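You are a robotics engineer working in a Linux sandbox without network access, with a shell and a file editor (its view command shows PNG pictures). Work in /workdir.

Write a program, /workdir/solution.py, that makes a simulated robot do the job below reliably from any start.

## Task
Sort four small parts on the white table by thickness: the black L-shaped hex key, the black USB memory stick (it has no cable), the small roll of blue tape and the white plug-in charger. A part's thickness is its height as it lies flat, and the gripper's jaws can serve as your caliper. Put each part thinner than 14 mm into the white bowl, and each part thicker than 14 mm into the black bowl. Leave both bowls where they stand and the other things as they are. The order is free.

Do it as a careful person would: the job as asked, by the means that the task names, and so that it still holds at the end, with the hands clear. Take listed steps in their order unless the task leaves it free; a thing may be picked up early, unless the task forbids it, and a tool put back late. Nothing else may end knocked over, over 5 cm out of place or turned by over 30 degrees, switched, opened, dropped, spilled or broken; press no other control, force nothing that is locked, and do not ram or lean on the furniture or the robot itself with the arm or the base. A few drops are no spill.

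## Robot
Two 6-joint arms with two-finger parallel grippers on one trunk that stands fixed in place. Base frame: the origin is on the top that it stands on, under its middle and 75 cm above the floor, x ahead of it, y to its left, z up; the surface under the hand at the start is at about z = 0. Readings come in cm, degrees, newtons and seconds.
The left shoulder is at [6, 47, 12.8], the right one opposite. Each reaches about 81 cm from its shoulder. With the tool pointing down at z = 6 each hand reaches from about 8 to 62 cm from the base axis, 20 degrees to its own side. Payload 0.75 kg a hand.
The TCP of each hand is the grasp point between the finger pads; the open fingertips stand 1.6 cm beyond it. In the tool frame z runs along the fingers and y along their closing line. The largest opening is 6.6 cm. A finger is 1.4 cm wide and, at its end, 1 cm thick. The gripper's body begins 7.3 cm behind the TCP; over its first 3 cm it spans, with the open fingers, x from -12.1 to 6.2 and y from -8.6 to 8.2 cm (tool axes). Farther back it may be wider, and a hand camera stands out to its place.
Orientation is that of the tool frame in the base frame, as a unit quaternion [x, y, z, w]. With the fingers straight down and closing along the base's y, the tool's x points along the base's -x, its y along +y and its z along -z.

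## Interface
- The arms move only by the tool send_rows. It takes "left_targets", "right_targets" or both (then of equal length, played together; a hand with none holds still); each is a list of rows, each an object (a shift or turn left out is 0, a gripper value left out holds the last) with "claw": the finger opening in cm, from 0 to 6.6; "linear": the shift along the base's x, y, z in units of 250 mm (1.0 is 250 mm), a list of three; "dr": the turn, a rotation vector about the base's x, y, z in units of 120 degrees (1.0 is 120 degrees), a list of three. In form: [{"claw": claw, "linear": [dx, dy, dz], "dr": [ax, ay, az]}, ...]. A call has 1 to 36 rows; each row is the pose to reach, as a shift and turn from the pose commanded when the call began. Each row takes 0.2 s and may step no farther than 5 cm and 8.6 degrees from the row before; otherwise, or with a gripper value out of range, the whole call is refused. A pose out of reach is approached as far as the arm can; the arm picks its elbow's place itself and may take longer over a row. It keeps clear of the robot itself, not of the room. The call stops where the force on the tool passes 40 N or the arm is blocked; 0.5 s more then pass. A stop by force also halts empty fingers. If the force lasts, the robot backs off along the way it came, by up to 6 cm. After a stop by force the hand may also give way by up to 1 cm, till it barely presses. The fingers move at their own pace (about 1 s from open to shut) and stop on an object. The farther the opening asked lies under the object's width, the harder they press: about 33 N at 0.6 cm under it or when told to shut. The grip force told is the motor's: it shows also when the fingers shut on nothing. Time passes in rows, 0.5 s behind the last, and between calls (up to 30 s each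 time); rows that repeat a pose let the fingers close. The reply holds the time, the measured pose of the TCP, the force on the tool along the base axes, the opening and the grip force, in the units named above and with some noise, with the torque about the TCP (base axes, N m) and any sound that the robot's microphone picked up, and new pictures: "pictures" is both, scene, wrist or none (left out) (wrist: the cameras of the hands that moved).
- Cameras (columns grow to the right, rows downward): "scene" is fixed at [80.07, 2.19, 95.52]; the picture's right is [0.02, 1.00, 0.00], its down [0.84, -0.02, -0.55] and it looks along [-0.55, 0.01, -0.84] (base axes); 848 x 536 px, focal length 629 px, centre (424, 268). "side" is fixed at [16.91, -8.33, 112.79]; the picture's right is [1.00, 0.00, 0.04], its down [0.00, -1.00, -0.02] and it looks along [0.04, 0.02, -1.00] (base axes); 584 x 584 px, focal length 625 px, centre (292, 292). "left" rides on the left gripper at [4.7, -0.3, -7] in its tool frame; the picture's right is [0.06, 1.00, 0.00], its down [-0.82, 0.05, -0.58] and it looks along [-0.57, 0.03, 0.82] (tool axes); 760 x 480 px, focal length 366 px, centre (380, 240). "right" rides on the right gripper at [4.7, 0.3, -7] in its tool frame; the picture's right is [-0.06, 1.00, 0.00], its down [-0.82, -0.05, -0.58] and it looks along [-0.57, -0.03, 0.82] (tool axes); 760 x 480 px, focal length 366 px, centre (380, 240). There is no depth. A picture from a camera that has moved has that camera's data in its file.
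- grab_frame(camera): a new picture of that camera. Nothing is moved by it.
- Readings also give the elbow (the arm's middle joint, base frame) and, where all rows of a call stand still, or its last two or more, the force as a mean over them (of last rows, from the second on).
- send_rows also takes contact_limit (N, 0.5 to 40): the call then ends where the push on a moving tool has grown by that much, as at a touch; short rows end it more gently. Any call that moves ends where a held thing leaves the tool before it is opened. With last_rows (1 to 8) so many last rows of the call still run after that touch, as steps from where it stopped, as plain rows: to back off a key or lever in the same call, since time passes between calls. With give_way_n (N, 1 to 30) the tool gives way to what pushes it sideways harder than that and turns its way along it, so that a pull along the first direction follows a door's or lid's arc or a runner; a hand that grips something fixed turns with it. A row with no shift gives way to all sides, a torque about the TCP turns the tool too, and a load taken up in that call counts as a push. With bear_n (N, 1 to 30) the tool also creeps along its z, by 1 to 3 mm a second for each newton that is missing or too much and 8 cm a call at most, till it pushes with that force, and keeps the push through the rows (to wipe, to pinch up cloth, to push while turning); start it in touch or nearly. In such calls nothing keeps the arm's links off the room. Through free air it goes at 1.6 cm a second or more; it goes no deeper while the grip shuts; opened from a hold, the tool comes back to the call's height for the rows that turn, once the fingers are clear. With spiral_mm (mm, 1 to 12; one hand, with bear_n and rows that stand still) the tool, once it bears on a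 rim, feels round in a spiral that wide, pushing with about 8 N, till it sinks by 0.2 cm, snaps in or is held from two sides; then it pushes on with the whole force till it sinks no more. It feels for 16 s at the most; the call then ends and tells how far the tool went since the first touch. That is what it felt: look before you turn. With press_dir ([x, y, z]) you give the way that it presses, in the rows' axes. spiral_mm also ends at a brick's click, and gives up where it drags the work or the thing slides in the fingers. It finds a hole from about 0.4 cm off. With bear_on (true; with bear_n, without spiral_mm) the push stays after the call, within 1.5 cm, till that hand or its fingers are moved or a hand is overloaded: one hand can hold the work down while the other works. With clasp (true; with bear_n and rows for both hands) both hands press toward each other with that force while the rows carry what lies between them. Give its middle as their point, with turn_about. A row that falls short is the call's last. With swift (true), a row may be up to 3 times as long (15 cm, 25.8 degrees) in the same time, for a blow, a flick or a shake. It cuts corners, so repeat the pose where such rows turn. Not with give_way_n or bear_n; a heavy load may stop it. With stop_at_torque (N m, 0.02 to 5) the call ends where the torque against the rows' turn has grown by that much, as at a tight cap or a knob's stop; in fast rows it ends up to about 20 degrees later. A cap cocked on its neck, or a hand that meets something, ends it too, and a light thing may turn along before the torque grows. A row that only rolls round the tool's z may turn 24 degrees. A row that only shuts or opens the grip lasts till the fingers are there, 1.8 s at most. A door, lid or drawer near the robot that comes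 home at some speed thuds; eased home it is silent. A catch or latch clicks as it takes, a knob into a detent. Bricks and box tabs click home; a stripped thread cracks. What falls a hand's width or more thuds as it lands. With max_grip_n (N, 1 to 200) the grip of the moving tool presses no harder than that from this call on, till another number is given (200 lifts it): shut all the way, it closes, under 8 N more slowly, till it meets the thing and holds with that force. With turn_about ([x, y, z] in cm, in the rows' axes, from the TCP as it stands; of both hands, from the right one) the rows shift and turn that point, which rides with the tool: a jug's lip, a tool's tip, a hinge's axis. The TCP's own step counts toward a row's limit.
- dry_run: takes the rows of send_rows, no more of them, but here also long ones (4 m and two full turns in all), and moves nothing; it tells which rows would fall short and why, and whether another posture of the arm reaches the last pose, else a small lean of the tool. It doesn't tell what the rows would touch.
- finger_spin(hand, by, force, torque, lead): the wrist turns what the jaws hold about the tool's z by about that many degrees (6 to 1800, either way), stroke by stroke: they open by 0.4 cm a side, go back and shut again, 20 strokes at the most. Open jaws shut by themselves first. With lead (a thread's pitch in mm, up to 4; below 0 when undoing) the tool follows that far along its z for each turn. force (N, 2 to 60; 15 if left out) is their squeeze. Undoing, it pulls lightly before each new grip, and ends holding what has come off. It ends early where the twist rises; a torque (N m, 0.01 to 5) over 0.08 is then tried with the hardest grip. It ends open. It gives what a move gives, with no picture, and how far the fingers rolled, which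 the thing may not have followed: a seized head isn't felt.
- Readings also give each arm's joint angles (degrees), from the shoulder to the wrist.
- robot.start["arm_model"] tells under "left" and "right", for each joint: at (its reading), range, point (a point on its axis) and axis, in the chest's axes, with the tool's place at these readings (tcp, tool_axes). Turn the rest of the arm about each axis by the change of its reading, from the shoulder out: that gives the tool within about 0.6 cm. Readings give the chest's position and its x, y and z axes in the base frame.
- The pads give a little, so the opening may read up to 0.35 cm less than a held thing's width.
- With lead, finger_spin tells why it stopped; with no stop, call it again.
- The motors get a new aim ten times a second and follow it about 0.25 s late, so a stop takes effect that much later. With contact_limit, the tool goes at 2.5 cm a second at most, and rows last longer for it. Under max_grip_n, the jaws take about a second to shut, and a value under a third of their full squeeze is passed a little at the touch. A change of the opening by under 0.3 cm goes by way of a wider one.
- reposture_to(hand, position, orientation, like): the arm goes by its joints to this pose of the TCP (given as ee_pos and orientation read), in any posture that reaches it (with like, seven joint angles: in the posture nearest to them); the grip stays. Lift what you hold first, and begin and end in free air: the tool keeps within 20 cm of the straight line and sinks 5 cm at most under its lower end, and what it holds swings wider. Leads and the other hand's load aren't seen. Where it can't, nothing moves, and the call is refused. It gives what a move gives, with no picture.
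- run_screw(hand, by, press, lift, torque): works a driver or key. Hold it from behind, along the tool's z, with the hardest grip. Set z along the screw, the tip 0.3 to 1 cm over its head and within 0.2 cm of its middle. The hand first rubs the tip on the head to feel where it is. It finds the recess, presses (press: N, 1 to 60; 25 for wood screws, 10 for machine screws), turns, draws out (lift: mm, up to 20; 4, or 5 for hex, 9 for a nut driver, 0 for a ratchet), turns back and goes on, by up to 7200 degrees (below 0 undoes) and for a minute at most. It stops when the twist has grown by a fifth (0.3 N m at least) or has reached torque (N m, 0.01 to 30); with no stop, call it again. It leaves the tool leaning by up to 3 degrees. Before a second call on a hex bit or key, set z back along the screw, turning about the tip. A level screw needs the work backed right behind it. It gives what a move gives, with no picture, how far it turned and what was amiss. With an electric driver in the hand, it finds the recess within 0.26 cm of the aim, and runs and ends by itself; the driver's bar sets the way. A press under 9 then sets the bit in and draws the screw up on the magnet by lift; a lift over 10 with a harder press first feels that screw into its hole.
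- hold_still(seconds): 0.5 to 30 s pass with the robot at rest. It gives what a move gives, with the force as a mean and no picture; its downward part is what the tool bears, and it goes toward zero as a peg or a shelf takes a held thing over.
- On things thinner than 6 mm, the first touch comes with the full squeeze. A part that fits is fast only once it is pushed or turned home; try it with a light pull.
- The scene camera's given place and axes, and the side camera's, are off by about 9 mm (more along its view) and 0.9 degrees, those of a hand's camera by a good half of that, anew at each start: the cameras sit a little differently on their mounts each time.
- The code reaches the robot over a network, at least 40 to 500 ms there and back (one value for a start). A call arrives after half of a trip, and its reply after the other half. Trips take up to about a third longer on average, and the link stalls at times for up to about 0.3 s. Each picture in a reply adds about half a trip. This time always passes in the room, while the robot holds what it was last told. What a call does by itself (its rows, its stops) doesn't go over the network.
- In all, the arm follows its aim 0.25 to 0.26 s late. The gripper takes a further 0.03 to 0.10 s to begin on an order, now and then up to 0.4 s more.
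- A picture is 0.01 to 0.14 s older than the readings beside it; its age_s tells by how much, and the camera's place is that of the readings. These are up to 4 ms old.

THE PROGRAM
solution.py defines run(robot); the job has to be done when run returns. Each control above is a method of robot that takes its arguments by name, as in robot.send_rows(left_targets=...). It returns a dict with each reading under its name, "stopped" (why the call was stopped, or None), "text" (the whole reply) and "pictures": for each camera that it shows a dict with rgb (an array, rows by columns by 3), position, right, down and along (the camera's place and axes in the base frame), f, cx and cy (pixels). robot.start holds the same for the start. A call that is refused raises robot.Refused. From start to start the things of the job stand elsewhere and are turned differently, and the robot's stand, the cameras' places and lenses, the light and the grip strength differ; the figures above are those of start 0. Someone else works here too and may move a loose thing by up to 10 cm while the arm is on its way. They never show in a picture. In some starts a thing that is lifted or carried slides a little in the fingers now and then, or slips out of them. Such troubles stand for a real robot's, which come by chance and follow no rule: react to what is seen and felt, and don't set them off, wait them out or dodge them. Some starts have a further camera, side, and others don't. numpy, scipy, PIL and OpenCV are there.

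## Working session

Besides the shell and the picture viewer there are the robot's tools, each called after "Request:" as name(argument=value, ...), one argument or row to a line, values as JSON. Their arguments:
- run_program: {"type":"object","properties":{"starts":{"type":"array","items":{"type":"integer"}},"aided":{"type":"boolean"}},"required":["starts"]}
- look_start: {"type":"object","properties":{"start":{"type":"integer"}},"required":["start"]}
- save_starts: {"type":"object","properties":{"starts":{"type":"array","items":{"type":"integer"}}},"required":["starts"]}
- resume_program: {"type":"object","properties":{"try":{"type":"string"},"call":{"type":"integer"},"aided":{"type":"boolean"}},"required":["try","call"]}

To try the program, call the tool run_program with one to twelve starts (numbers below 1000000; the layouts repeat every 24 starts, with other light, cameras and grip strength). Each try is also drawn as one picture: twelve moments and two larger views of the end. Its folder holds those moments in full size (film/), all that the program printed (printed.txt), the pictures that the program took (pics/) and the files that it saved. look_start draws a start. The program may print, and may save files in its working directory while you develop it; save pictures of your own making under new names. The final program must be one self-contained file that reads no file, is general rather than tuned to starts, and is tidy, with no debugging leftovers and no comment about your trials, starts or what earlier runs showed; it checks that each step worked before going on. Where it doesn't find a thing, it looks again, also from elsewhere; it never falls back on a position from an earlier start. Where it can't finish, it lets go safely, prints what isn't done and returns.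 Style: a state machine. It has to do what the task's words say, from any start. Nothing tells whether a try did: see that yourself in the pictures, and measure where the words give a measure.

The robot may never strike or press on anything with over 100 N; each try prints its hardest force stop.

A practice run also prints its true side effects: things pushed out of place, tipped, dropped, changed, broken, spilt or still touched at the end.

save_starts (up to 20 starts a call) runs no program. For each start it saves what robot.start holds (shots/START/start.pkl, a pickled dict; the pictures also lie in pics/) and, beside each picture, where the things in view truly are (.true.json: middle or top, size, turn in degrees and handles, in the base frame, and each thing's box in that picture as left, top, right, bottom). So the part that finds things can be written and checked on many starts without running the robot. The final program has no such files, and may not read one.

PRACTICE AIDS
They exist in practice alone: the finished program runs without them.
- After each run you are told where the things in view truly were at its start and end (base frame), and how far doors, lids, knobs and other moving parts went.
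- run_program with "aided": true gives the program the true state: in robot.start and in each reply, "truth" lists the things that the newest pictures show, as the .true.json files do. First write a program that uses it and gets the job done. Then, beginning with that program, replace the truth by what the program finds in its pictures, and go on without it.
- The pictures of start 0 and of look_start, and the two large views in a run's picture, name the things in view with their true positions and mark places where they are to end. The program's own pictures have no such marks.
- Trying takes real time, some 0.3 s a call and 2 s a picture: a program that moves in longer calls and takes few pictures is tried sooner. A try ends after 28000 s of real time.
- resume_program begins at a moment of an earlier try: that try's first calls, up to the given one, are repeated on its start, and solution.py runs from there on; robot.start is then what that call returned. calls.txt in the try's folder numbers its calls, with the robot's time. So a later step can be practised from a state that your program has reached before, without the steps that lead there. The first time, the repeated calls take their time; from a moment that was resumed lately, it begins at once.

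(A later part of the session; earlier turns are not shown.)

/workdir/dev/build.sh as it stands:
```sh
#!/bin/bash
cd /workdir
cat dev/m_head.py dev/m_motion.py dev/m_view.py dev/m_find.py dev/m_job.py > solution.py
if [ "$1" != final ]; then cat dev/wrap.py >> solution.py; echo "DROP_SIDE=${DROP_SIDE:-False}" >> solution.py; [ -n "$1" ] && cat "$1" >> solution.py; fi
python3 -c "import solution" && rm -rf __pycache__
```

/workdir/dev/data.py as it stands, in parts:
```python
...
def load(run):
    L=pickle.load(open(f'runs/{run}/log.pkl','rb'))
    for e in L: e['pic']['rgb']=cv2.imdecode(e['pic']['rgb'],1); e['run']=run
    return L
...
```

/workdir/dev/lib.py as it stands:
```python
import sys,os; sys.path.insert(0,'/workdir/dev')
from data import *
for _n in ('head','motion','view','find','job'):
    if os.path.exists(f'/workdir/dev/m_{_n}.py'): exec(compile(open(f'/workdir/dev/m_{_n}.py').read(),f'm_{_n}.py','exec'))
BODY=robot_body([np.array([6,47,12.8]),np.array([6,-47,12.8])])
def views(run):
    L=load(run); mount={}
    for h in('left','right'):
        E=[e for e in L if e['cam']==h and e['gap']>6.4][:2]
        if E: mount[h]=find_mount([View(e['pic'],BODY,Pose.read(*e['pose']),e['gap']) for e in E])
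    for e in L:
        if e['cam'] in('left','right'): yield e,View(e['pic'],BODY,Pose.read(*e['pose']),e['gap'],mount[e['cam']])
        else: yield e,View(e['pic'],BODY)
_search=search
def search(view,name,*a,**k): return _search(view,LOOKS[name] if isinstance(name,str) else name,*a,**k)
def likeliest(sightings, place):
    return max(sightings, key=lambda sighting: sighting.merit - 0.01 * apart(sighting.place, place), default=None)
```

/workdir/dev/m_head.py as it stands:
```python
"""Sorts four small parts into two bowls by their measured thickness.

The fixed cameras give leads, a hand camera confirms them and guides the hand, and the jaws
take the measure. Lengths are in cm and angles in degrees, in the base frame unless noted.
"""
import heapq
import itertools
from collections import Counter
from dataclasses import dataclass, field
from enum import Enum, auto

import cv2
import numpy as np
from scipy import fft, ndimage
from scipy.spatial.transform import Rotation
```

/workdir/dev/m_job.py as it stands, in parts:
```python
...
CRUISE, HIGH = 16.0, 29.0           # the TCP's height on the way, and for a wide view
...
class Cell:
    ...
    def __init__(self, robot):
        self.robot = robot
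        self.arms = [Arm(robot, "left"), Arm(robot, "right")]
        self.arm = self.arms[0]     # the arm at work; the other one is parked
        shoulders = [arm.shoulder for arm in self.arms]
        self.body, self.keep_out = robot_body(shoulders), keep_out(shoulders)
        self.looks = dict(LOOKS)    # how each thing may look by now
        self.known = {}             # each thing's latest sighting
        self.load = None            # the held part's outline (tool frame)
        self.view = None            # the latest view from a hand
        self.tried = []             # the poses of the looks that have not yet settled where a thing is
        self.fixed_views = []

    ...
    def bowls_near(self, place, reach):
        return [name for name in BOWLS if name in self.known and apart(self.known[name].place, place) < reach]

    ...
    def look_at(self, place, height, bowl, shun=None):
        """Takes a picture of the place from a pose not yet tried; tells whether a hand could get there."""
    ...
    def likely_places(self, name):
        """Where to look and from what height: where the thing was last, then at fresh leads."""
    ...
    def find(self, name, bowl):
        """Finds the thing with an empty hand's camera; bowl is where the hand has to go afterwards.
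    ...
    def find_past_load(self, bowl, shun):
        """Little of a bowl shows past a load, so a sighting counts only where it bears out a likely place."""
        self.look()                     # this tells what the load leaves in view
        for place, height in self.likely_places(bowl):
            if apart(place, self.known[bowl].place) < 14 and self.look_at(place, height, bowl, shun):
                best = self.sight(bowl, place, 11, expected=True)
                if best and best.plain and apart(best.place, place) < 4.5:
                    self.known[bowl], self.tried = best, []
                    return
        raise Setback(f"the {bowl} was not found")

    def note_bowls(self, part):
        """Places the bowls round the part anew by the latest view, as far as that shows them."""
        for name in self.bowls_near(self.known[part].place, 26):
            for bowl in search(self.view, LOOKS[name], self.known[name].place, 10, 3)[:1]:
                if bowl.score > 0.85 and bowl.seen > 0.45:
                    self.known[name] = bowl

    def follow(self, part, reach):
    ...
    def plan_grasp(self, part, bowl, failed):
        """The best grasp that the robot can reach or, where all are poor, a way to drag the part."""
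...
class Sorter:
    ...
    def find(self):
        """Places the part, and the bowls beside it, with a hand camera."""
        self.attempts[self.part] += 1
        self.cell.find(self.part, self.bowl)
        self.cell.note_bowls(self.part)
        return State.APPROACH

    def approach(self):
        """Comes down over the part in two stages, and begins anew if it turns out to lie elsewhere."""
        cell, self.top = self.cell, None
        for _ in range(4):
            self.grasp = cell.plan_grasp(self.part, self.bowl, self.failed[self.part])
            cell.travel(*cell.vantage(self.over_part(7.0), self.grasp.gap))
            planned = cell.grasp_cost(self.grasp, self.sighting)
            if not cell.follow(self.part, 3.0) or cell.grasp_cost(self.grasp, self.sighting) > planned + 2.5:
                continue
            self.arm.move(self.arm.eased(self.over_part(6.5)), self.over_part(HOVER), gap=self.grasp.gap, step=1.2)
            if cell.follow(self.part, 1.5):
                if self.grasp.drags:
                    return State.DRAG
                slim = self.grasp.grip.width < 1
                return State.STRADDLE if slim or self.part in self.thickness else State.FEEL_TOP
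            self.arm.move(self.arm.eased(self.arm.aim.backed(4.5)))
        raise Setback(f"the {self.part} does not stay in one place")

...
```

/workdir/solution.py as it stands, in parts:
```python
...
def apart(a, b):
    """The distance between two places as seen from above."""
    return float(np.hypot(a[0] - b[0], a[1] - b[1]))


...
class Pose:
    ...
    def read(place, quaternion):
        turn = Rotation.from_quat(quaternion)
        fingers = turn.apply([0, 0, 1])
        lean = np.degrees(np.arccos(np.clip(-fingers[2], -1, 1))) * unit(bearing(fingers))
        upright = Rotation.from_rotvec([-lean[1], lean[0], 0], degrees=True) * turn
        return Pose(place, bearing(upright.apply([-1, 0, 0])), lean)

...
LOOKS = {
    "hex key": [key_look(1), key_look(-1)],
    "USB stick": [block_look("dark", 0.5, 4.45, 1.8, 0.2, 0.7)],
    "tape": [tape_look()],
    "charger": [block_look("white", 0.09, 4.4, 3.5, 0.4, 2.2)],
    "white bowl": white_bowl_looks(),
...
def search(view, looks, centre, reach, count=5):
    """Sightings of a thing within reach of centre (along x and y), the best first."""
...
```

```bash
cd /workdir/dev && python3 - <<'E'
import pickle,numpy as np
R=pickle.load(open('/tmp/shadow.pkl','rb'))
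for loaded in(False,True):
    for ch in('white','cream'):
        for nm,sel in(('true',lambda r:r['err']<2.5),('mid',lambda r:2.5<=r['err']<4),('false',lambda r:r['err']>=4)):
            S=[r for r in R if r['loaded']==loaded and r['ch']==ch and sel(r) and r['score']>0.74]
            if not S: continue
            sh=np.array([r['sharp'][0]*(r['sharp'][2]<0.7) for r in S]); sh0=np.array([r['sharp'][0] for r in S])
            print('loaded' if loaded else 'empty ',ch,nm,len(S),'top',sum(r['k']==0 for r in S),'sharp pct',np.percentile(sh0,[1,5,25,50,75,95,100]).round(2))
print()
for r in R:
    if r['k']==0 and r['score']>0.74 and r['err']>2.8: print(r['run'],r['i'],r['tag'],'z%.0f'%r['z'],'far%.0f'%r['far'],r['loaded'],r['ch'],'%.2f s%.2f e%.1f'%(r['score'],r['seen'],r['err']),np.round(r['sharp'],2))
E
```

```text
empty  white true 877 top 273 sharp pct [0.77 0.85 0.95 0.99 1.   1.   1.  ]
empty  white mid 63 top 26 sharp pct [0.55 0.6  0.72 0.83 0.9  0.99 1.  ]
empty  white false 2 top 0 sharp pct [0.62 0.62 0.64 0.66 0.68 0.69 0.7 ]
empty  cream true 987 top 640 sharp pct [0.64 0.78 0.95 0.99 1.   1.   1.  ]
empty  cream mid 81 top 49 sharp pct [0.43 0.54 0.73 0.8  0.88 1.   1.  ]
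empty  cream false 25 top 18 sharp pct [0.22 0.33 0.51 0.58 0.7  0.92 0.95]
loaded white true 214 top 21 sharp pct [0.81 0.93 0.98 1.   1.   1.   1.  ]
loaded white mid 1 top 0 sharp pct [0.46 0.46 0.46 0.46 0.46 0.46 0.46]
loaded cream true 304 top 220 sharp pct [0.45 0.67 0.97 1.   1.   1.   1.  ]
loaded cream mid 10 top 1 sharp pct [0.41 0.41 0.46 0.59 0.7  0.87 0.96]
loaded cream false 15 top 8 sharp pct [0.27 0.27 0.4  0.51 0.55 0.59 0.62]

022_start0 30 find z17 far26 False cream 0.77 s0.40 e7.6 [0.56 0.33 0.31]
022_start0 33 find z17 far24 False cream 0.83 s0.48 e8.4 [0.66 0.42 0.79]
022_start7 18 find z16 far24 False cream 0.82 s1.00 e3.4 [0.62 1.   0.81]
022_start7 19 find z16 far26 False cream 0.82 s1.00 e3.7 [0.68 1.   0.65]
023_start100 10 carry z16 far23 True cream 0.84 s0.23 e12.7 [0.58 0.21 0.52]
023_start100 12 find z15 far19 False cream 0.82 s0.33 e6.0 [0.33 0.31 0.93]
023_start100 16 carry z16 far23 True cream 0.85 s0.23 e12.4 [0.53 0.21 0.38]
023_start103 16 find z16 far26 False cream 0.81 s0.83 e4.2 [0.64 0.79 0.91]
023_start104 24 find z16 far25 False cream 0.86 s0.71 e3.6 [0.7  0.71 0.76]
023_start105 26 find z16 far25 False cream 0.91 s0.92 e2.8 [0.87 0.96 0.51]
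023_start98 18 find z16 far15 False cream 0.79 s0.29 e3.5 [0.83 0.29 0.79]
023_start98 24 find z16 far19 False cream 0.81 s0.73 e7.4 [0.53 0.66 0.18]
024_start110 27 find z16 far27 False cream 0.93 s0.94 e2.9 [0.78 0.95 0.55]
024_start114 30 find z16 far27 False cream 0.86 s1.00 e3.0 [0.73 1.   0.51]
025_start118 11 confirm z14 far22 False white 0.95 s0.33 e2.8 [0.84 0.32 0.36]
025_start122 24 find z16 far19 False cream 0.97 s0.40 e3.8 [0.83 0.39 0.8 ]
026_start118 11 find z14 far23 False white 0.98 s0.61 e3.7 [0.97 0.62 0.33]
026_start118 12 find z16 far21 False white 0.92 s0.75 e3.1 [0.73 0.81 0.61]
026_start120 15 carry z16 far27 True cream 0.79 s0.19 e8.4 [0.35 0.19 0.64]
026_start122 33 find z16 far19 False cream 0.99 s0.44 e3.7 [0.83 0.42 0.78]
027_start122 20 find z29 far15 False cream 1.00 s0.46 e3.1 [1.   0.46 0.19]
027_start122 37 find z16 far19 False cream 0.99 s0.44 e3.9 [0.82 0.41 0.73]
027_start122 41 find z17 far20 False cream 0.95 s0.62 e4.5 [0.86 0.62 0.13]
027_start122 42 find z29 far23 False cream 0.99 s0.88 e4.1 [0.95 0.9  0.25]
027_start122 47 find z16 far17 False cream 0.88 s0.50 e3.9 [0.88 0.55 0.28]
027_start122 49 find z16 far20 False cream 1.00 s0.62 e4.5 [0.85 0.59 0.52]
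027_start122 50 find z16 far14 False cream 0.98 s0.65 e3.1 [0.83 0.65 0.38]
028_start122 34 find z17 far20 False cream 0.86 s0.44 e4.1 [0.84 0.41 0.64]
028_start122 39 find z17 far14 False cream 0.99 s0.71 e3.0 [0.87 0.72 0.27]
029_start122 42 find z17 far18 False cream 0.85 s0.35 e3.5 [0.77 0.27 0.35]
029_start122 48 find z16 far19 False cream 0.99 s0.38 e3.8 [0.72 0.33 0.75]
029_start122 53 find z16 far20 False cream 0.97 s0.40 e3.9 [0.78 0.36 0.76]
029_start126 12 find z15 far24 False cream 0.86 s0.62 e3.6 [0.78 0.61 0.69]
030_start122 42 find z17 far19 False cream 0.94 s0.44 e3.6 [0.79 0.41 0.73]
030_start128 31 find z15 far17 False cream 0.83 s0.33 e6.4 [0.19 0.28 0.86]
030_start128 41 find z16 far25 False cream 0.78 s1.00 e3.9 [0.58 0.97 0.11]
030_start128 46 find z16 far25 False cream 0.78 s1.00 e3.8 [0.49 1.   0.12]
030_start128 48 find z16 far25 False cream 0.81 s0.90 e4.0 [0.33 0.95 0.15]
030_start129 5 survey z17 far27 False white 0.99 s0.60 e3.4 [0.88 0.57 0.45]
030_start129 30 find z16 far22 False cream 0.84 s0.46 e5.5 [0.7  0.39 0.56]
030_start129 53 find z16 far18 False cream 0.81 s0.65 e5.5 [0.52 0.64 0.23]
031_start128 24 find z16 far25 False cream 0.77 s0.83 e3.8 [0.56 0.81 0.63]
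031_start128 31 find z16 far25 False cream 0.79 s1.00 e3.7 [0.54 1.   0.78]
031_start128 35 find z16 far25 False cream 0.77 s0.83 e3.9 [0.46 0.9  0.3 ]
031_start128 52 find z17 far25 False cream 1.00 s1.00 e3.2 [0.79 1.   0.49]
031_start129 5 survey z17 far28 False white 0.99 s0.59 e3.4 [0.9  0.57 0.45]
031_start130 24 find z16 far19 False cream 0.77 s0.44 e6.0 [0.35 0.5  0.32]
031_start131 24 find z16 far27 False white 0.77 s0.27 e2.9 [0.6  0.24 0.77]
031_start134 24 find z16 far26 False cream 0.78 s1.00 e4.2 [0.68 1.   0.04]
031_start135 18 find z17 far22 False cream 0.76 s0.27 e8.1 [0.51 0.29 0.45]
031_start136 24 find z16 far27 False cream 0.81 s0.38 e9.5 [0.56 0.38 0.82]
032_start128 43 find z16 far25 False cream 0.76 s0.85 e3.8 [0.55 0.94 0.42]
033_start141 1 survey z28 far17 False white 0.97 s0.54 e3.1 [1.   0.55 0.26]
033_start142 21 carry z17 far25 True cream 0.80 s0.29 e7.8 [0.58 0.29 0.65]
034_start141 1 survey z28 far17 False white 0.99 s0.54 e3.1 [1.   0.56 0.32]
035_start145 12 carry z14 far28 True cream 0.76 s0.17 e11.6 [0.5  0.17 0.49]
035_start146 42 find z16 far15 False cream 0.77 s0.27 e3.4 [0.83 0.29 0.61]
036_start150 33 carry z16 far3 True cream 0.76 s0.21 e8.6 [0.62 0.2  0.56]
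036_start151 13 find z15 far25 False cream 0.81 s1.00 e3.6 [0.55 1.   0.62]
036_start152 22 find z17 far24 False cream 1.00 s0.46 e8.1 [0.62 0.3  0.62]
036_start152 29 find z16 far25 False cream 0.97 s0.58 e2.9 [0.77 0.61 0.7 ]
036_start156 5 survey z16 far28 False white 0.90 s0.41 e3.6 [0.83 0.41 0.37]
036_start157 27 find z16 far26 False cream 0.82 s0.71 e3.1 [0.97 0.66 0.93]
036_start165 1 survey z28 far17 False white 0.91 s0.58 e3.4 [0.99 0.62 0.49]
036_start165 28 find z16 far18 False cream 0.77 s1.00 e3.2 [0.72 1.   0.51]
037_start152 20 find z16 far24 False cream 0.99 s0.44 e8.1 [0.59 0.35 0.56]
037_start152 27 find z16 far25 False cream 0.97 s0.62 e3.0 [0.81 0.61 0.23]
038_start150 13 find z15 far25 False white 0.75 s1.00 e3.3 [0.65 1.   0.61]
038_start170 27 find z16 far18 False white 0.86 s0.33 e3.3 [0.93 0.35 0.29]
038_start173 11 carry z16 far26 True cream 0.85 s0.19 e8.9 [0.27 0.19 0.51]
038_start176 27 find z16 far27 False cream 0.86 s0.98 e2.9 [0.77 1.   0.58]
038_start177 22 find z16 far23 False cream 0.90 s0.60 e3.1 [0.75 0.6  0.35]
038_start177 29 find z16 far22 False cream 0.84 s0.94 e3.8 [0.74 0.93 0.41]
038_start180 15 carry z16 far27 True cream 0.95 s0.23 e9.2 [0.57 0.19 0.19]
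```

```bash
cd /workdir/dev && python3 - <<'E'
import pickle,numpy as np,collections
R=pickle.load(open('/tmp/shadow.pkl','rb'))
V=collections.defaultdict(list)
for r in R: V[r['run'],r['i']].append(r)
def ev(f,verbose=False):
    C=collections.Counter()
    for k,rs in V.items():
        sc=[f(r) for r in rs]; m=[s+0.5*s*min(1,r['seen']/0.7) for s,r in zip(sc,rs)]
        j=int(np.argmax(m)); r=rs[j]; s=sc[j]
        kind='loaded' if r['loaded'] and r['far']<12 else 'direct' if not r['loaded'] and r['far']<10 else 'glance' if not r['loaded'] else None
        if kind is None: continue
        ok= s>0.85 and r['seen']>0.45 if kind=='glance' else s>0.74
        res='none' if not ok else 'true' if r['err']<2.5 else 'mid' if r['err']<4 else 'false'
        C[kind,res]+=1
        if verbose and kind!='glance' and res!='true': print('   ',k,kind,res,'z%.0f'%r['z'],[(x['ch'],round(x['score'],2),round(x['sharp'][0],2),round(x['seen'],2),round(x['err'],1)) for x in rs])
    return ' | '.join(k+' '+' '.join('%s %d'%(x,C[k,x]) for x in('true','mid','false','none')) for k in('direct','loaded','glance'))
print('now     ',ev(lambda r:r['score'],True))
for t in(0.7,0.8,0.85,0.9,1.0): print('mul',t,' ',ev(lambda r:r['score']*min(1,r['sharp'][0]/t)))
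for t in(0.0,0.05,0.1): print('min',t,' ',ev(lambda r:min(r['score'],r['sharp'][0]+t)))
print(ev(lambda r:r['score']*min(1,r['sharp'][0]/.9),True))
E
cat ev_gain.py
```

```text
    ('027_start122', 56) direct mid z29 [('cream', 1.0, 0.98, np.float64(0.85), 2.6), ('white', 0.72, 0.98, np.float64(0.9), 2.3)]
    ('030_start120', 12) direct none z15 [('cream', 0.71, 0.65, np.float64(0.25), 0.9)]
    ('030_start129', 56) loaded mid z16 [('cream', 0.79, 0.55, np.float64(0.29), 2.5), ('cream', 0.79, 0.8, np.float64(0.23), 1.2), ('cream', 0.64, 0.54, np.float64(0.29), 2.1)]
    ('036_start150', 4) direct none z16 [('white', 0.69, 0.95, np.float64(0.8), 0.7)]
    ('036_start150', 6) direct none z28 [('white', 0.7, 0.99, np.float64(1.0), 0.9), ('cream', 0.68, 0.99, np.float64(1.0), 1.0)]
    ('036_start150', 33) loaded false z16 [('cream', 0.76, 0.62, np.float64(0.21), 8.6), ('cream', 0.65, 0.61, np.float64(0.23), 7.1), ('cream', 0.65, 0.61, np.float64(0.23), 7.1)]
    ('036_start150', 40) direct none z15 [('white', 0.67, 0.97, np.float64(0.77), 0.6)]
    ('036_start150', 42) direct none z28 [('white', 0.69, 0.97, np.float64(1.0), 0.9), ('cream', 0.65, 0.97, np.float64(1.0), 0.9)]
    ('036_start150', 46) direct none z16 [('white', 0.7, 0.88, np.float64(0.76), 0.7)]
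    ('036_start150', 52) loaded none z16 [('cream', 0.66, 0.88, np.float64(0.38), 0.6), ('white', 0.64, 0.88, np.float64(0.36), 0.7)]
    ('036_start150', 53) direct none z15 [('white', 0.67, 0.97, np.float64(0.78), 0.6)]
    ('036_start150', 54) direct none z16 [('cream', 0.67, 0.57, np.float64(0.42), 9.7), ('cream', 0.63, 0.54, np.float64(0.42), 8.8)]
    ('036_start150', 55) direct none z28 [('white', 0.67, 0.97, np.float64(1.0), 0.9), ('cream', 0.65, 0.97, np.float64(1.0), 1.0)]
    ('037_start150', 4) direct none z16 [('white', 0.64, 0.85, np.float64(0.81), 0.6)]
    ('037_start150', 6) direct none z28 [('white', 0.73, 0.99, np.float64(1.0), 0.9), ('cream', 0.72, 0.99, np.float64(1.0), 1.0)]
    ('037_start150', 28) loaded none z15 [('white', 0.67, 0.97, np.float64(0.53), 0.6)]
    ('037_start150', 29) direct none z15 [('white', 0.69, 0.96, np.float64(0.77), 0.6)]
    ('037_start150', 41) direct none z15 [('white', 0.71, 0.99, np.float64(0.74), 0.6)]
    ('038_start150', 4) direct none z16 [('white', 0.63, 0.83, np.float64(0.81), 0.7)]
    ('038_start150', 25) loaded none z15 [('white', 0.66, 0.95, np.float64(0.52), 0.5)]
    ('038_start150', 26) direct none z15 [('white', 0.71, 0.96, np.float64(0.77), 0.7)]
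    ('038_start150', 31) loaded none z16 [('white', 0.73, 0.72, np.float64(0.35), 0.7), ('cream', 0.69, 0.91, np.float64(0.38), 0.4)]
    ('038_start150', 32) direct none z15 [('white', 0.68, 0.95, np.float64(0.77), 0.7)]
now      direct true 504 mid 1 false 0 none 16 | loaded true 233 mid 1 false 1 none 4 | glance true 295 mid 35 false 4 none 260
mul 0.7   direct true 501 mid 1 false 0 none 19 | loaded true 233 mid 0 false 0 none 6 | glance true 293 mid 35 false 4 none 262
mul 0.8   direct true 499 mid 1 false 0 none 21 | loaded true 231 mid 0 false 0 none 8 | glance true 289 mid 28 false 3 none 274
mul 0.85   direct true 498 mid 1 false 0 none 22 | loaded true 230 mid 0 false 0 none 9 | glance true 289 mid 26 false 3 none 276
mul 0.9   direct true 495 mid 1 false 0 none 25 | loaded true 229 mid 0 false 0 none 10 | glance true 285 mid 24 false 3 none 282
mul 1.0   direct true 490 mid 1 false 0 none 30 | loaded true 226 mid 0 false 0 none 13 | glance true 225 mid 15 false 1 none 353
min 0.0   direct true 494 mid 1 false 0 none 26 | loaded true 232 mid 0 false 0 none 7 | glance true 278 mid 21 false 2 none 293
min 0.05   direct true 498 mid 1 false 0 none 22 | loaded true 233 mid 0 false 0 none 6 | glance true 288 mid 24 false 3 none 279
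min 0.1   direct true 499 mid 1 false 0 none 21 | loaded true 233 mid 0 false 0 none 6 | glance true 292 mid 30 false 3 none 269
    ('027_start122', 35) direct none z16 [('cream', 0.85, 0.43, np.float64(0.77), 2.4), ('cream', 0.85, 0.42, np.float64(0.77), 2.4)]
    ('027_start122', 56) direct mid z29 [('cream', 1.0, 0.98, np.float64(0.85), 2.6), ('white', 0.72, 0.98, np.float64(0.9), 2.3)]
    ('030_start120', 12) direct none z15 [('cream', 0.71, 0.65, np.float64(0.25), 0.9)]
    ('030_start128', 4) direct none z16 [('cream', 0.95, 0.61, np.float64(0.75), 0.9), ('cream', 0.89, 0.61, np.float64(0.83), 1.0)]
    ('030_start128', 30) direct none z15 [('cream', 0.94, 0.67, np.float64(0.65), 1.0), ('cream', 0.89, 0.67, np.float64(0.79), 1.0)]
    ('030_start128', 56) direct none z16 [('cream', 0.85, 0.78, np.float64(0.9), 1.1), ('cream', 0.69, 0.79, np.float64(0.81), 0.6)]
    ('030_start128', 62) direct none z15 [('cream', 0.9, 0.54, np.float64(0.81), 1.0), ('cream', 0.9, 0.54, np.float64(0.81), 1.0)]
    ('030_start129', 56) loaded none z16 [('cream', 0.79, 0.55, np.float64(0.29), 2.5), ('cream', 0.79, 0.8, np.float64(0.23), 1.2), ('cream', 0.64, 0.54, np.float64(0.29), 2.1)]
    ('031_start128', 4) direct none z16 [('cream', 0.93, 0.7, np.float64(0.77), 0.9), ('cream', 0.79, 0.72, np.float64(0.83), 1.1)]
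    ('031_start128', 22) loaded none z16 [('cream', 0.75, 0.83, np.float64(0.54), 1.0), ('cream', 0.83, 0.41, np.float64(0.33), 1.9), ('white', 0.63, 0.79, np.float64(0.54), 1.1)]
    ('031_start128', 55) loaded none z16 [('cream', 0.79, 0.61, np.float64(0.19), 1.1)]
    ('031_start128', 56) direct none z15 [('cream', 1.0, 0.51, np.float64(0.67), 1.1)]
    ('032_start128', 4) direct none z16 [('cream', 0.95, 0.61, np.float64(0.75), 0.9), ('cream', 0.87, 0.61, np.float64(0.83), 1.0)]
    ('032_start128', 41) loaded none z16 [('cream', 0.75, 0.78, np.float64(0.56), 1.0)]
    ('036_start150', 4) direct none z16 [('white', 0.69, 0.95, np.float64(0.8), 0.7)]
    ('036_start150', 6) direct none z28 [('white', 0.7, 0.99, np.float64(1.0), 0.9), ('cream', 0.68, 0.99, np.float64(1.0), 1.0)]
    ('036_start150', 33) loaded none z16 [('cream', 0.76, 0.62, np.float64(0.21), 8.6), ('cream', 0.65, 0.61, np.float64(0.23), 7.1), ('cream', 0.65, 0.61, np.float64(0.23), 7.1)]
    ('036_start150', 40) direct none z15 [('white', 0.67, 0.97, np.float64(0.77), 0.6)]
    ('036_start150', 42) direct none z28 [('white', 0.69, 0.97, np.float64(1.0), 0.9), ('cream', 0.65, 0.97, np.float64(1.0), 0.9)]
    ('036_start150', 46) direct none z16 [('white', 0.7, 0.88, np.float64(0.76), 0.7)]
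    ('036_start150', 52) loaded none z16 [('cream', 0.66, 0.88, np.float64(0.38), 0.6), ('white', 0.64, 0.88, np.float64(0.36), 0.7)]
    ('036_start150', 53) direct none z15 [('white', 0.67, 0.97, np.float64(0.78), 0.6)]
    ('036_start150', 54) direct none z16 [('cream', 0.67, 0.57, np.float64(0.42), 9.7), ('cream', 0.63, 0.54, np.float64(0.42), 8.8)]
    ('036_start150', 55) direct none z28 [('white', 0.67, 0.97, np.float64(1.0), 0.9), ('cream', 0.65, 0.97, np.float64(1.0), 1.0)]
    ('036_start152', 34) loaded none z29 [('cream', 0.75, 0.71, np.float64(0.31), 2.1)]
    ('037_start150', 4) direct none z16 [('white', 0.64, 0.85, np.float64(0.81), 0.6)]
    ('037_start150', 6) direct none z28 [('white', 0.73, 0.99, np.float64(1.0), 0.9), ('cream', 0.72, 0.99, np.float64(1.0), 1.0)]
    ('037_start150', 28) loaded none z15 [('white', 0.67, 0.97, np.float64(0.53), 0.6)]
    ('037_start150', 29) direct none z15 [('white', 0.69, 0.96, np.float64(0.77), 0.6)]
    ('037_start150', 41) direct none z15 [('white', 0.71, 0.99, np.float64(0.74), 0.6)]
    ('037_start150', 44) direct none z17 [('white', 0.74, 0.89, np.float64(0.79), 0.6)]
    ('038_start150', 4) direct none z16 [('white', 0.63, 0.83, np.float64(0.81), 0.7)]
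    ('038_start150', 25) loaded none z15 [('white', 0.66, 0.95, np.float64(0.52), 0.5)]
    ('038_start150', 26) direct none z15 [('white', 0.71, 0.96, np.float64(0.77), 0.7)]
    ('038_start150', 31) loaded none z16 [('white', 0.73, 0.72, np.float64(0.35), 0.7), ('cream', 0.69, 0.91, np.float64(0.38), 0.4)]
    ('038_start150', 32) direct none z15 [('white', 0.68, 0.95, np.float64(0.77), 0.7)]
direct true 495 mid 1 false 0 none 25 | loaded true 229 mid 0 false 0 none 10 | glance true 285 mid 24 false 3 none 282
from lib import *
import multiprocessing as mp
cv2.setNumThreads(1)
G=eval(sys.argv[1]); KINDS=sys.argv[2].split(',') if len(sys.argv)>2 else None
def half(k):
    R=[]
    for e in pickle.load(open('/tmp/gain%d.pkl'%k,'rb')):
        if KINDS and e['name'] not in KINDS: continue
        rgb=cv2.imdecode(e['pic']['rgb'],1).astype(np.float32); P=Pose.read(*e['pose']); r=[]
        v=View(dict(e['pic'],rgb=rgb),BODY,P,e['gap'],e['mount']); g=rgb.mean(2); lvl=np.percentile(g[v.free>0],80)
        for gain in G:
            im=rgb if gain==0 or lvl>252 else np.clip(rgb*gain*255/lvl,0,255)
            v=View(dict(e['pic'],rgb=im),BODY,P,e['gap'],e['mount'],[BOWLS[b].outside(p) for b,p in e['bowls'].items()])
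            if e['load'] is not None: v.cover(P.point(e['load']))
            f=search(v,e['name'],e['tp'],(3,3) if e['name'] in PARTS else (6,6),3)
            if e['load'] is not None: f+=search(v,FAINT_LOOKS.get(e['name'],[]),e['tp'],(3,3),3)
            f.sort(key=lambda x:-x.merit)
            r.append((f[0].score,*f[0].place,f[0].yaw) if f else (0,99,99,0))
        R.append((e['name'],e['tag'],e['run'],e['i'],np.array(r)))
    return R
if __name__=='__main__':
    R=sum(mp.Pool(2).map(half,(0,1)),[]); pickle.dump(R,open('/tmp/gain.out','wb'))
    for key in sorted({x[:2] for x in R}):
        A=np.array([x[4] for x in R if x[:2]==key]); out=[]
        for j in range(len(G)):
            e=np.hypot(*(A[:,j,1:3]-A[:,0,1:3]).T); th=.74 if 'bowl' in key[0] else .8
            out.append('%s ok%d off%d'%(np.percentile(A[:,j,0],[10,50]).round(2),(A[:,j,0]>th).sum(),((e>(1.5 if 'bowl' in key[0] else .5))&(A[:,j,0]>.62)).sum()))
        print(key,len(A),' | '.join(out))
```

```bash
cd /workdir && sed -n 1084,1174p solution.py; cat dev/m_head.py dev/m_motion.py dev/m_view.py dev/m_find.py dev/m_job.py | md5sum; grep -n "note_bowls" dev/m_*.py; cat dev/tab2.py | head -40; cat dev/moves.py | head -30
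```

```text
    def follow(self, part, reach):
        """Looks at the part again from where the hand is; tells whether it lies within reach of its place."""
        view, last = self.look(), self.known[part]
        near = track(view, last, reach)
        if near.score < 0.93 or not near.plain:
            for found in search(view, self.looks[part], last.place, 13)[:1]:
                if found.plain and found.score > near.score + 0.05:
                    self.known[part] = found
                    self.note_bowls(part)
                    return False
        if near.score < min(0.62, 0.8 * last.score) * np.clip(near.seen / view.enough, 0.5, 1):
            raise Setback(f"the {part} is no longer in sight")
        self.known[part] = near
        for name in self.bowls_near(near.place, 18):        # the camera's error shifts them alike
            self.known[name].place = self.known[name].place + near.place - last.place
        return True

    def vantage(self, pose, gap):
        """A pose and opening that show more of a part: farther back and wide open, if there is room."""
        for back in (2.4, 1.2, 0):
            backed = self.arm.eased(pose.shifted(np.r_[-back * unit(pose.yaw), 0]))
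            if self.room([backed], MAX_GAP)[0] > AMPLE:
                return backed, MAX_GAP
        return self.arm.eased(pose), gap

    def grasp_cost(self, grasp, sighting):
        """What speaks against the grasp from the room round it."""
        arm, depth = grasp.arm, grasp.depth(sighting)
        poses = [grasp.pose(sighting, height) for height in (depth, depth + SHEER, 4, 6.5, 9)]
        stretch = max(arm.stretch(pose) for pose in poses[:3])
        if stretch > REACH + 1 or abs(arm.roll(poses[0])) > MAX_ROLL:
            return np.inf
        feet = np.array([(x, side * (grasp.gap / 2 + y), TIPS[2])
                         for x in (-0.9, 0, 0.9) for y in (0, 0.7, 1.4) for side in (-1, 1)])
        feet = poses[0].point(feet)
        feet = feet[np.linalg.norm(feet[:, :2] - sighting.place, axis=1) > 2.0 * (sighting.look.period == 0)]
        cluttered = 0 if grasp.drags else self.view.clutter(feet)
        return (self.crowding(poses + [arm.eased(poses[0].at_least(CRUISE))], grasp.gap) + 8 * cluttered
                + 3 * self.blindness(poses[2], sighting.outline[::4]) + abs(arm.roll(poses[0])) / 120
                + 0.3 * max(0, arm.stretch(poses[3]) - REACH + 3))

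    def ranked(self, grasps, sighting, bowl, failed):
        """Costs and grasps from best to worst; the room round one is weighed only once it could be the next."""
        def own_cost(grasp):
            repeated = sum(grasp.grip == other.grip and grasp.turn == other.turn for other in failed)
            return (grasp.grip.cost + abs(grasp.tilt[0]) / 12 + abs(grasp.tilt[1]) / 5 + 1.5 * repeated
                    + grasp.grip.width + PLAY - grasp.gap + self.arm_cost(grasp.arm, bowl)
                    + grasp.drags * (DRAG_COST - 2 * len(failed)))

        queue = sorted((own_cost(grasp), False, number) for number, grasp in enumerate(grasps))
        while queue and np.isfinite(queue[0][0]):
            cost, weighed, number = heapq.heappop(queue)
            if weighed:
                yield cost, grasps[number]
            else:
                heapq.heappush(queue, (cost + self.grasp_cost(grasps[number], sighting), True, number))

    def plan_grasp(self, part, bowl, failed):
        """The best grasp that the robot can reach or, where all are poor, a way to drag the part."""
        sighting = self.known[part]
        look = sighting.look
        holds = [Grasp(arm, grip, turn, tilt, grip.width + play) for arm, grip, turn, tilt, play
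                 in itertools.product(self.arms, look.grips, (90, -90), TILTS, (PLAY, 1.5))]
        holds = [grasp for grasp in holds if grasp.rise < 0.6 * look.height + 0.1]
        presses = [Grip(grip.point, 0, 0, grip.cost / 2) for grip in look.grips[::len(look.grips) // 7 + 1]]
        drags = [Grasp(arm, grip, turn, (lean, 0), PLAY) for arm, grip, turn, lean
                 in itertools.product(self.arms, presses, range(0, 360, 30), LEANS)]
        for _, grasp in heapq.merge(*(itertools.islice(self.ranked(grasps, sighting, bowl, failed), 25)
                                      for grasps in (holds, drags)), key=lambda option: option[0]):
            lowest = grasp.pose(sighting, grasp.depth(sighting) - 0.6)
            if self.in_reach(grasp.arm, lowest, grasp.gap):
                return grasp
        raise Setback(f"no grasp of the {part} is in reach")

    def space(self, part, spot):
        """How well the spot suits the part: clear of all else and of the table's back edge, and easy to reach."""
        others = [apart(spot, sighting.place) - sighting.look.radius
                  for name, sighting in self.known.items() if name != part]
        to_body = distance(np.r_[spot, 1.0], self.keep_out)
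        return min(others + [to_body - 2, spot[0], 8.0]) - 0.1 * apart(spot, MIDDLE)

    def way_out(self, part):
        """The shift that draws the part into the open, with the hand clear of the bowls on its way."""
        def merit(shift):
            poses = [self.arm.pose.shifted([*share * shift, 0]) for share in (0.3, 0.6, 1)]
            swept = level(np.concatenate([outline + share * shift for share in (0.6, 1)]), 0)
            return self.space(part, place + shift) - self.crowding(poses, self.arm.gap) - 4 * self.view.clutter(swept)

        place, outline = self.known[part].place, self.known[part].outline[:, :2]
        return max(circle(6.5, 18), key=merit)

9a33cc923a22767840d266b7f44412e9  -
dev/m_job.py:305:    def note_bowls(self, part):
dev/m_job.py:320:                    self.note_bowls(part)
dev/m_job.py:557:        self.cell.note_bowls(self.part)
from lib import *
from ev_fixed import N,tpos
S={'L':np.array([6,47]),'R':np.array([6,-47])}
for s in range(24):
    T={t['name']:t for c in('scene','side') for t in json.load(open(f'shots/{s}/pics/000_{c}.true.json'))['things']}
    P={n:np.array(T[N[n]]['centre'][:2]) for n in N}
    d=lambda n:'%2.0f/%2.0f'%tuple(np.linalg.norm(P[n]-S[h]) for h in'LR')
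    def near(n):
        o=[]
        for m,t in T.items():
            if m==N[n] or 'size' not in t: continue
            q=(P[n]-t['centre'][:2])@spin(t['yaw']).T; h=np.array(t['size'][:2])/2
            o.append((np.linalg.norm(P[n]-t['centre'][:2])-h[0] if abs(h[0]-h[1])<.4 else np.linalg.norm(np.maximum(abs(q)-h,0)),m[:3]))
        return '%4.1f %s'%min(o)
    print('%2d'%s,'W',d('white bowl'),'B',d('black bowl'),*['| %s %s m%2.0f %s'%(n[:3],d(n),np.linalg.norm(P[n]),near(n)) for n in list(N)[:4]])
import sys,pickle,numpy as np,glob
N={'hex key':'hex key','USB stick':'usb stick','tape':'insulating tape','charger':'usb charger'}
for d in sorted(sum([glob.glob('runs/%s_start*'%a) for a in sys.argv[1:]],[])):
    try: L=pickle.load(open(d+'/log.pkl','rb'))
    except: continue
    out=[]; lifted=set()
    for a,b in zip(L,L[1:]):
        if b['tag'] in('carry','confirm') : lifted.add(N[b['part']])
        for n,t in b['truth'].items():
            if n in a['truth'] and n not in lifted:
                p,q=np.array(a['truth'][n]['centre'][:2]),np.array(t['centre'][:2])
                if np.linalg.norm(p-q)>1.8: out.append('%s %s>%s d%.1f dyaw%.0f [%s>%s %s]'%(n[:6],p.round().tolist(),q.round().tolist(),np.linalg.norm(p-q),(t.get('yaw',0)-a['truth'][n].get('yaw',0)+180)%360-180,a['tag'],b['tag'],(b['part'] or '')[:3]))
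    print(d[5:],*out[:3] if '016' not in d else [o for o in out if 'approach' in o.split('[')[-1].split('>')[1]])
```

```bash
cd /workdir && cp dev/m_job.py dev/old_job6.py && python3 - <<'E'
p='dev/m_job.py'; s=open(p).read()
def rep(a,b):
    global s
    assert s.count(a)==1,(s.count(a),a); s=s.replace(a,b)
rep('''        self.known = {}             # each thing's latest sighting
''','''        self.known = {}             # each thing's latest sighting
        self.doubted = set()        # the bowls that seem to have moved since
''')
rep('''        for place, height in self.likely_places(bowl):
            if apart(place, self.known[bowl].place) < 14 and self.look_at(place, height, bowl, shun):
''','''        for place, _ in self.likely_places(bowl):
            if apart(place, self.known[bowl].place) < 14 and self.look_at(place, CRUISE, bowl, shun):
''')
rep('''        """Places the bowls round the part anew by the latest view, as far as that shows them."""
        for name in self.bowls_near(self.known[part].place, 26):
            for bowl in search(self.view, LOOKS[name], self.known[name].place, 10, 3)[:1]:
                if bowl.score > 0.85 and bowl.seen > 0.45:
                    self.known[name] = bowl
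''','''        """Corrects the places of the bowls round the part by the latest view; a long shift only raises a doubt."""
        for name in self.bowls_near(self.known[part].place, 26):
            for bowl in search(self.view, LOOKS[name], self.known[name].place, 10, 3)[:1]:
                if bowl.score > 0.85 and bowl.seen > 0.45:
                    if apart(bowl.place, self.known[name].place) < 2.5:
                        self.known[name] = bowl
                    else:
                        self.doubted.add(name)

    def settle_doubts(self, bowl):
        """From the side a bowl's shadow can pass for the bowl, so a doubted one gets a look from above."""
        view_of_part = self.view
        while self.doubted:
            self.find(self.doubted.pop(), bowl)
        self.view = view_of_part
''')
rep('''        for _ in range(4):
            self.grasp = cell.plan_grasp(''','''        for _ in range(4):
            cell.settle_doubts(self.bowl)
            self.grasp = cell.plan_grasp(''')
open(p,'w').write(s)
E
diff dev/old_job6.py dev/m_job.py; dev/build.sh; tail -3 solution.py
```

```text
82a83
>         self.doubted = set()        # the bowls that seem to have moved since
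297,298c298,299
<         for place, height in self.likely_places(bowl):
<             if apart(place, self.known[bowl].place) < 14 and self.look_at(place, height, bowl, shun):
---
>         for place, _ in self.likely_places(bowl):
>             if apart(place, self.known[bowl].place) < 14 and self.look_at(place, CRUISE, bowl, shun):
306c307
<         """Places the bowls round the part anew by the latest view, as far as that shows them."""
---
>         """Corrects the places of the bowls round the part by the latest view; a long shift only raises a doubt."""
310c311,321
<                     self.known[name] = bowl
---
>                     if apart(bowl.place, self.known[name].place) < 2.5:
>                         self.known[name] = bowl
>                     else:
>                         self.doubted.add(name)
> 
>     def settle_doubts(self, bowl):
>         """From the side a bowl's shadow can pass for the bowl, so a doubted one gets a look from above."""
>         view_of_part = self.view
>         while self.doubted:
>             self.find(self.doubted.pop(), bowl)
>         self.view = view_of_part
563a575
>             cell.settle_doubts(self.bowl)
        _pk.dump(LOG,open('log.pkl','wb')); open('trace.txt','w').write('\n'.join(TR)+'\n')
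        print('cpu %.0f pics %d'%(_tm.process_time()-t0,len(LOG)))
DROP_SIDE=False
```

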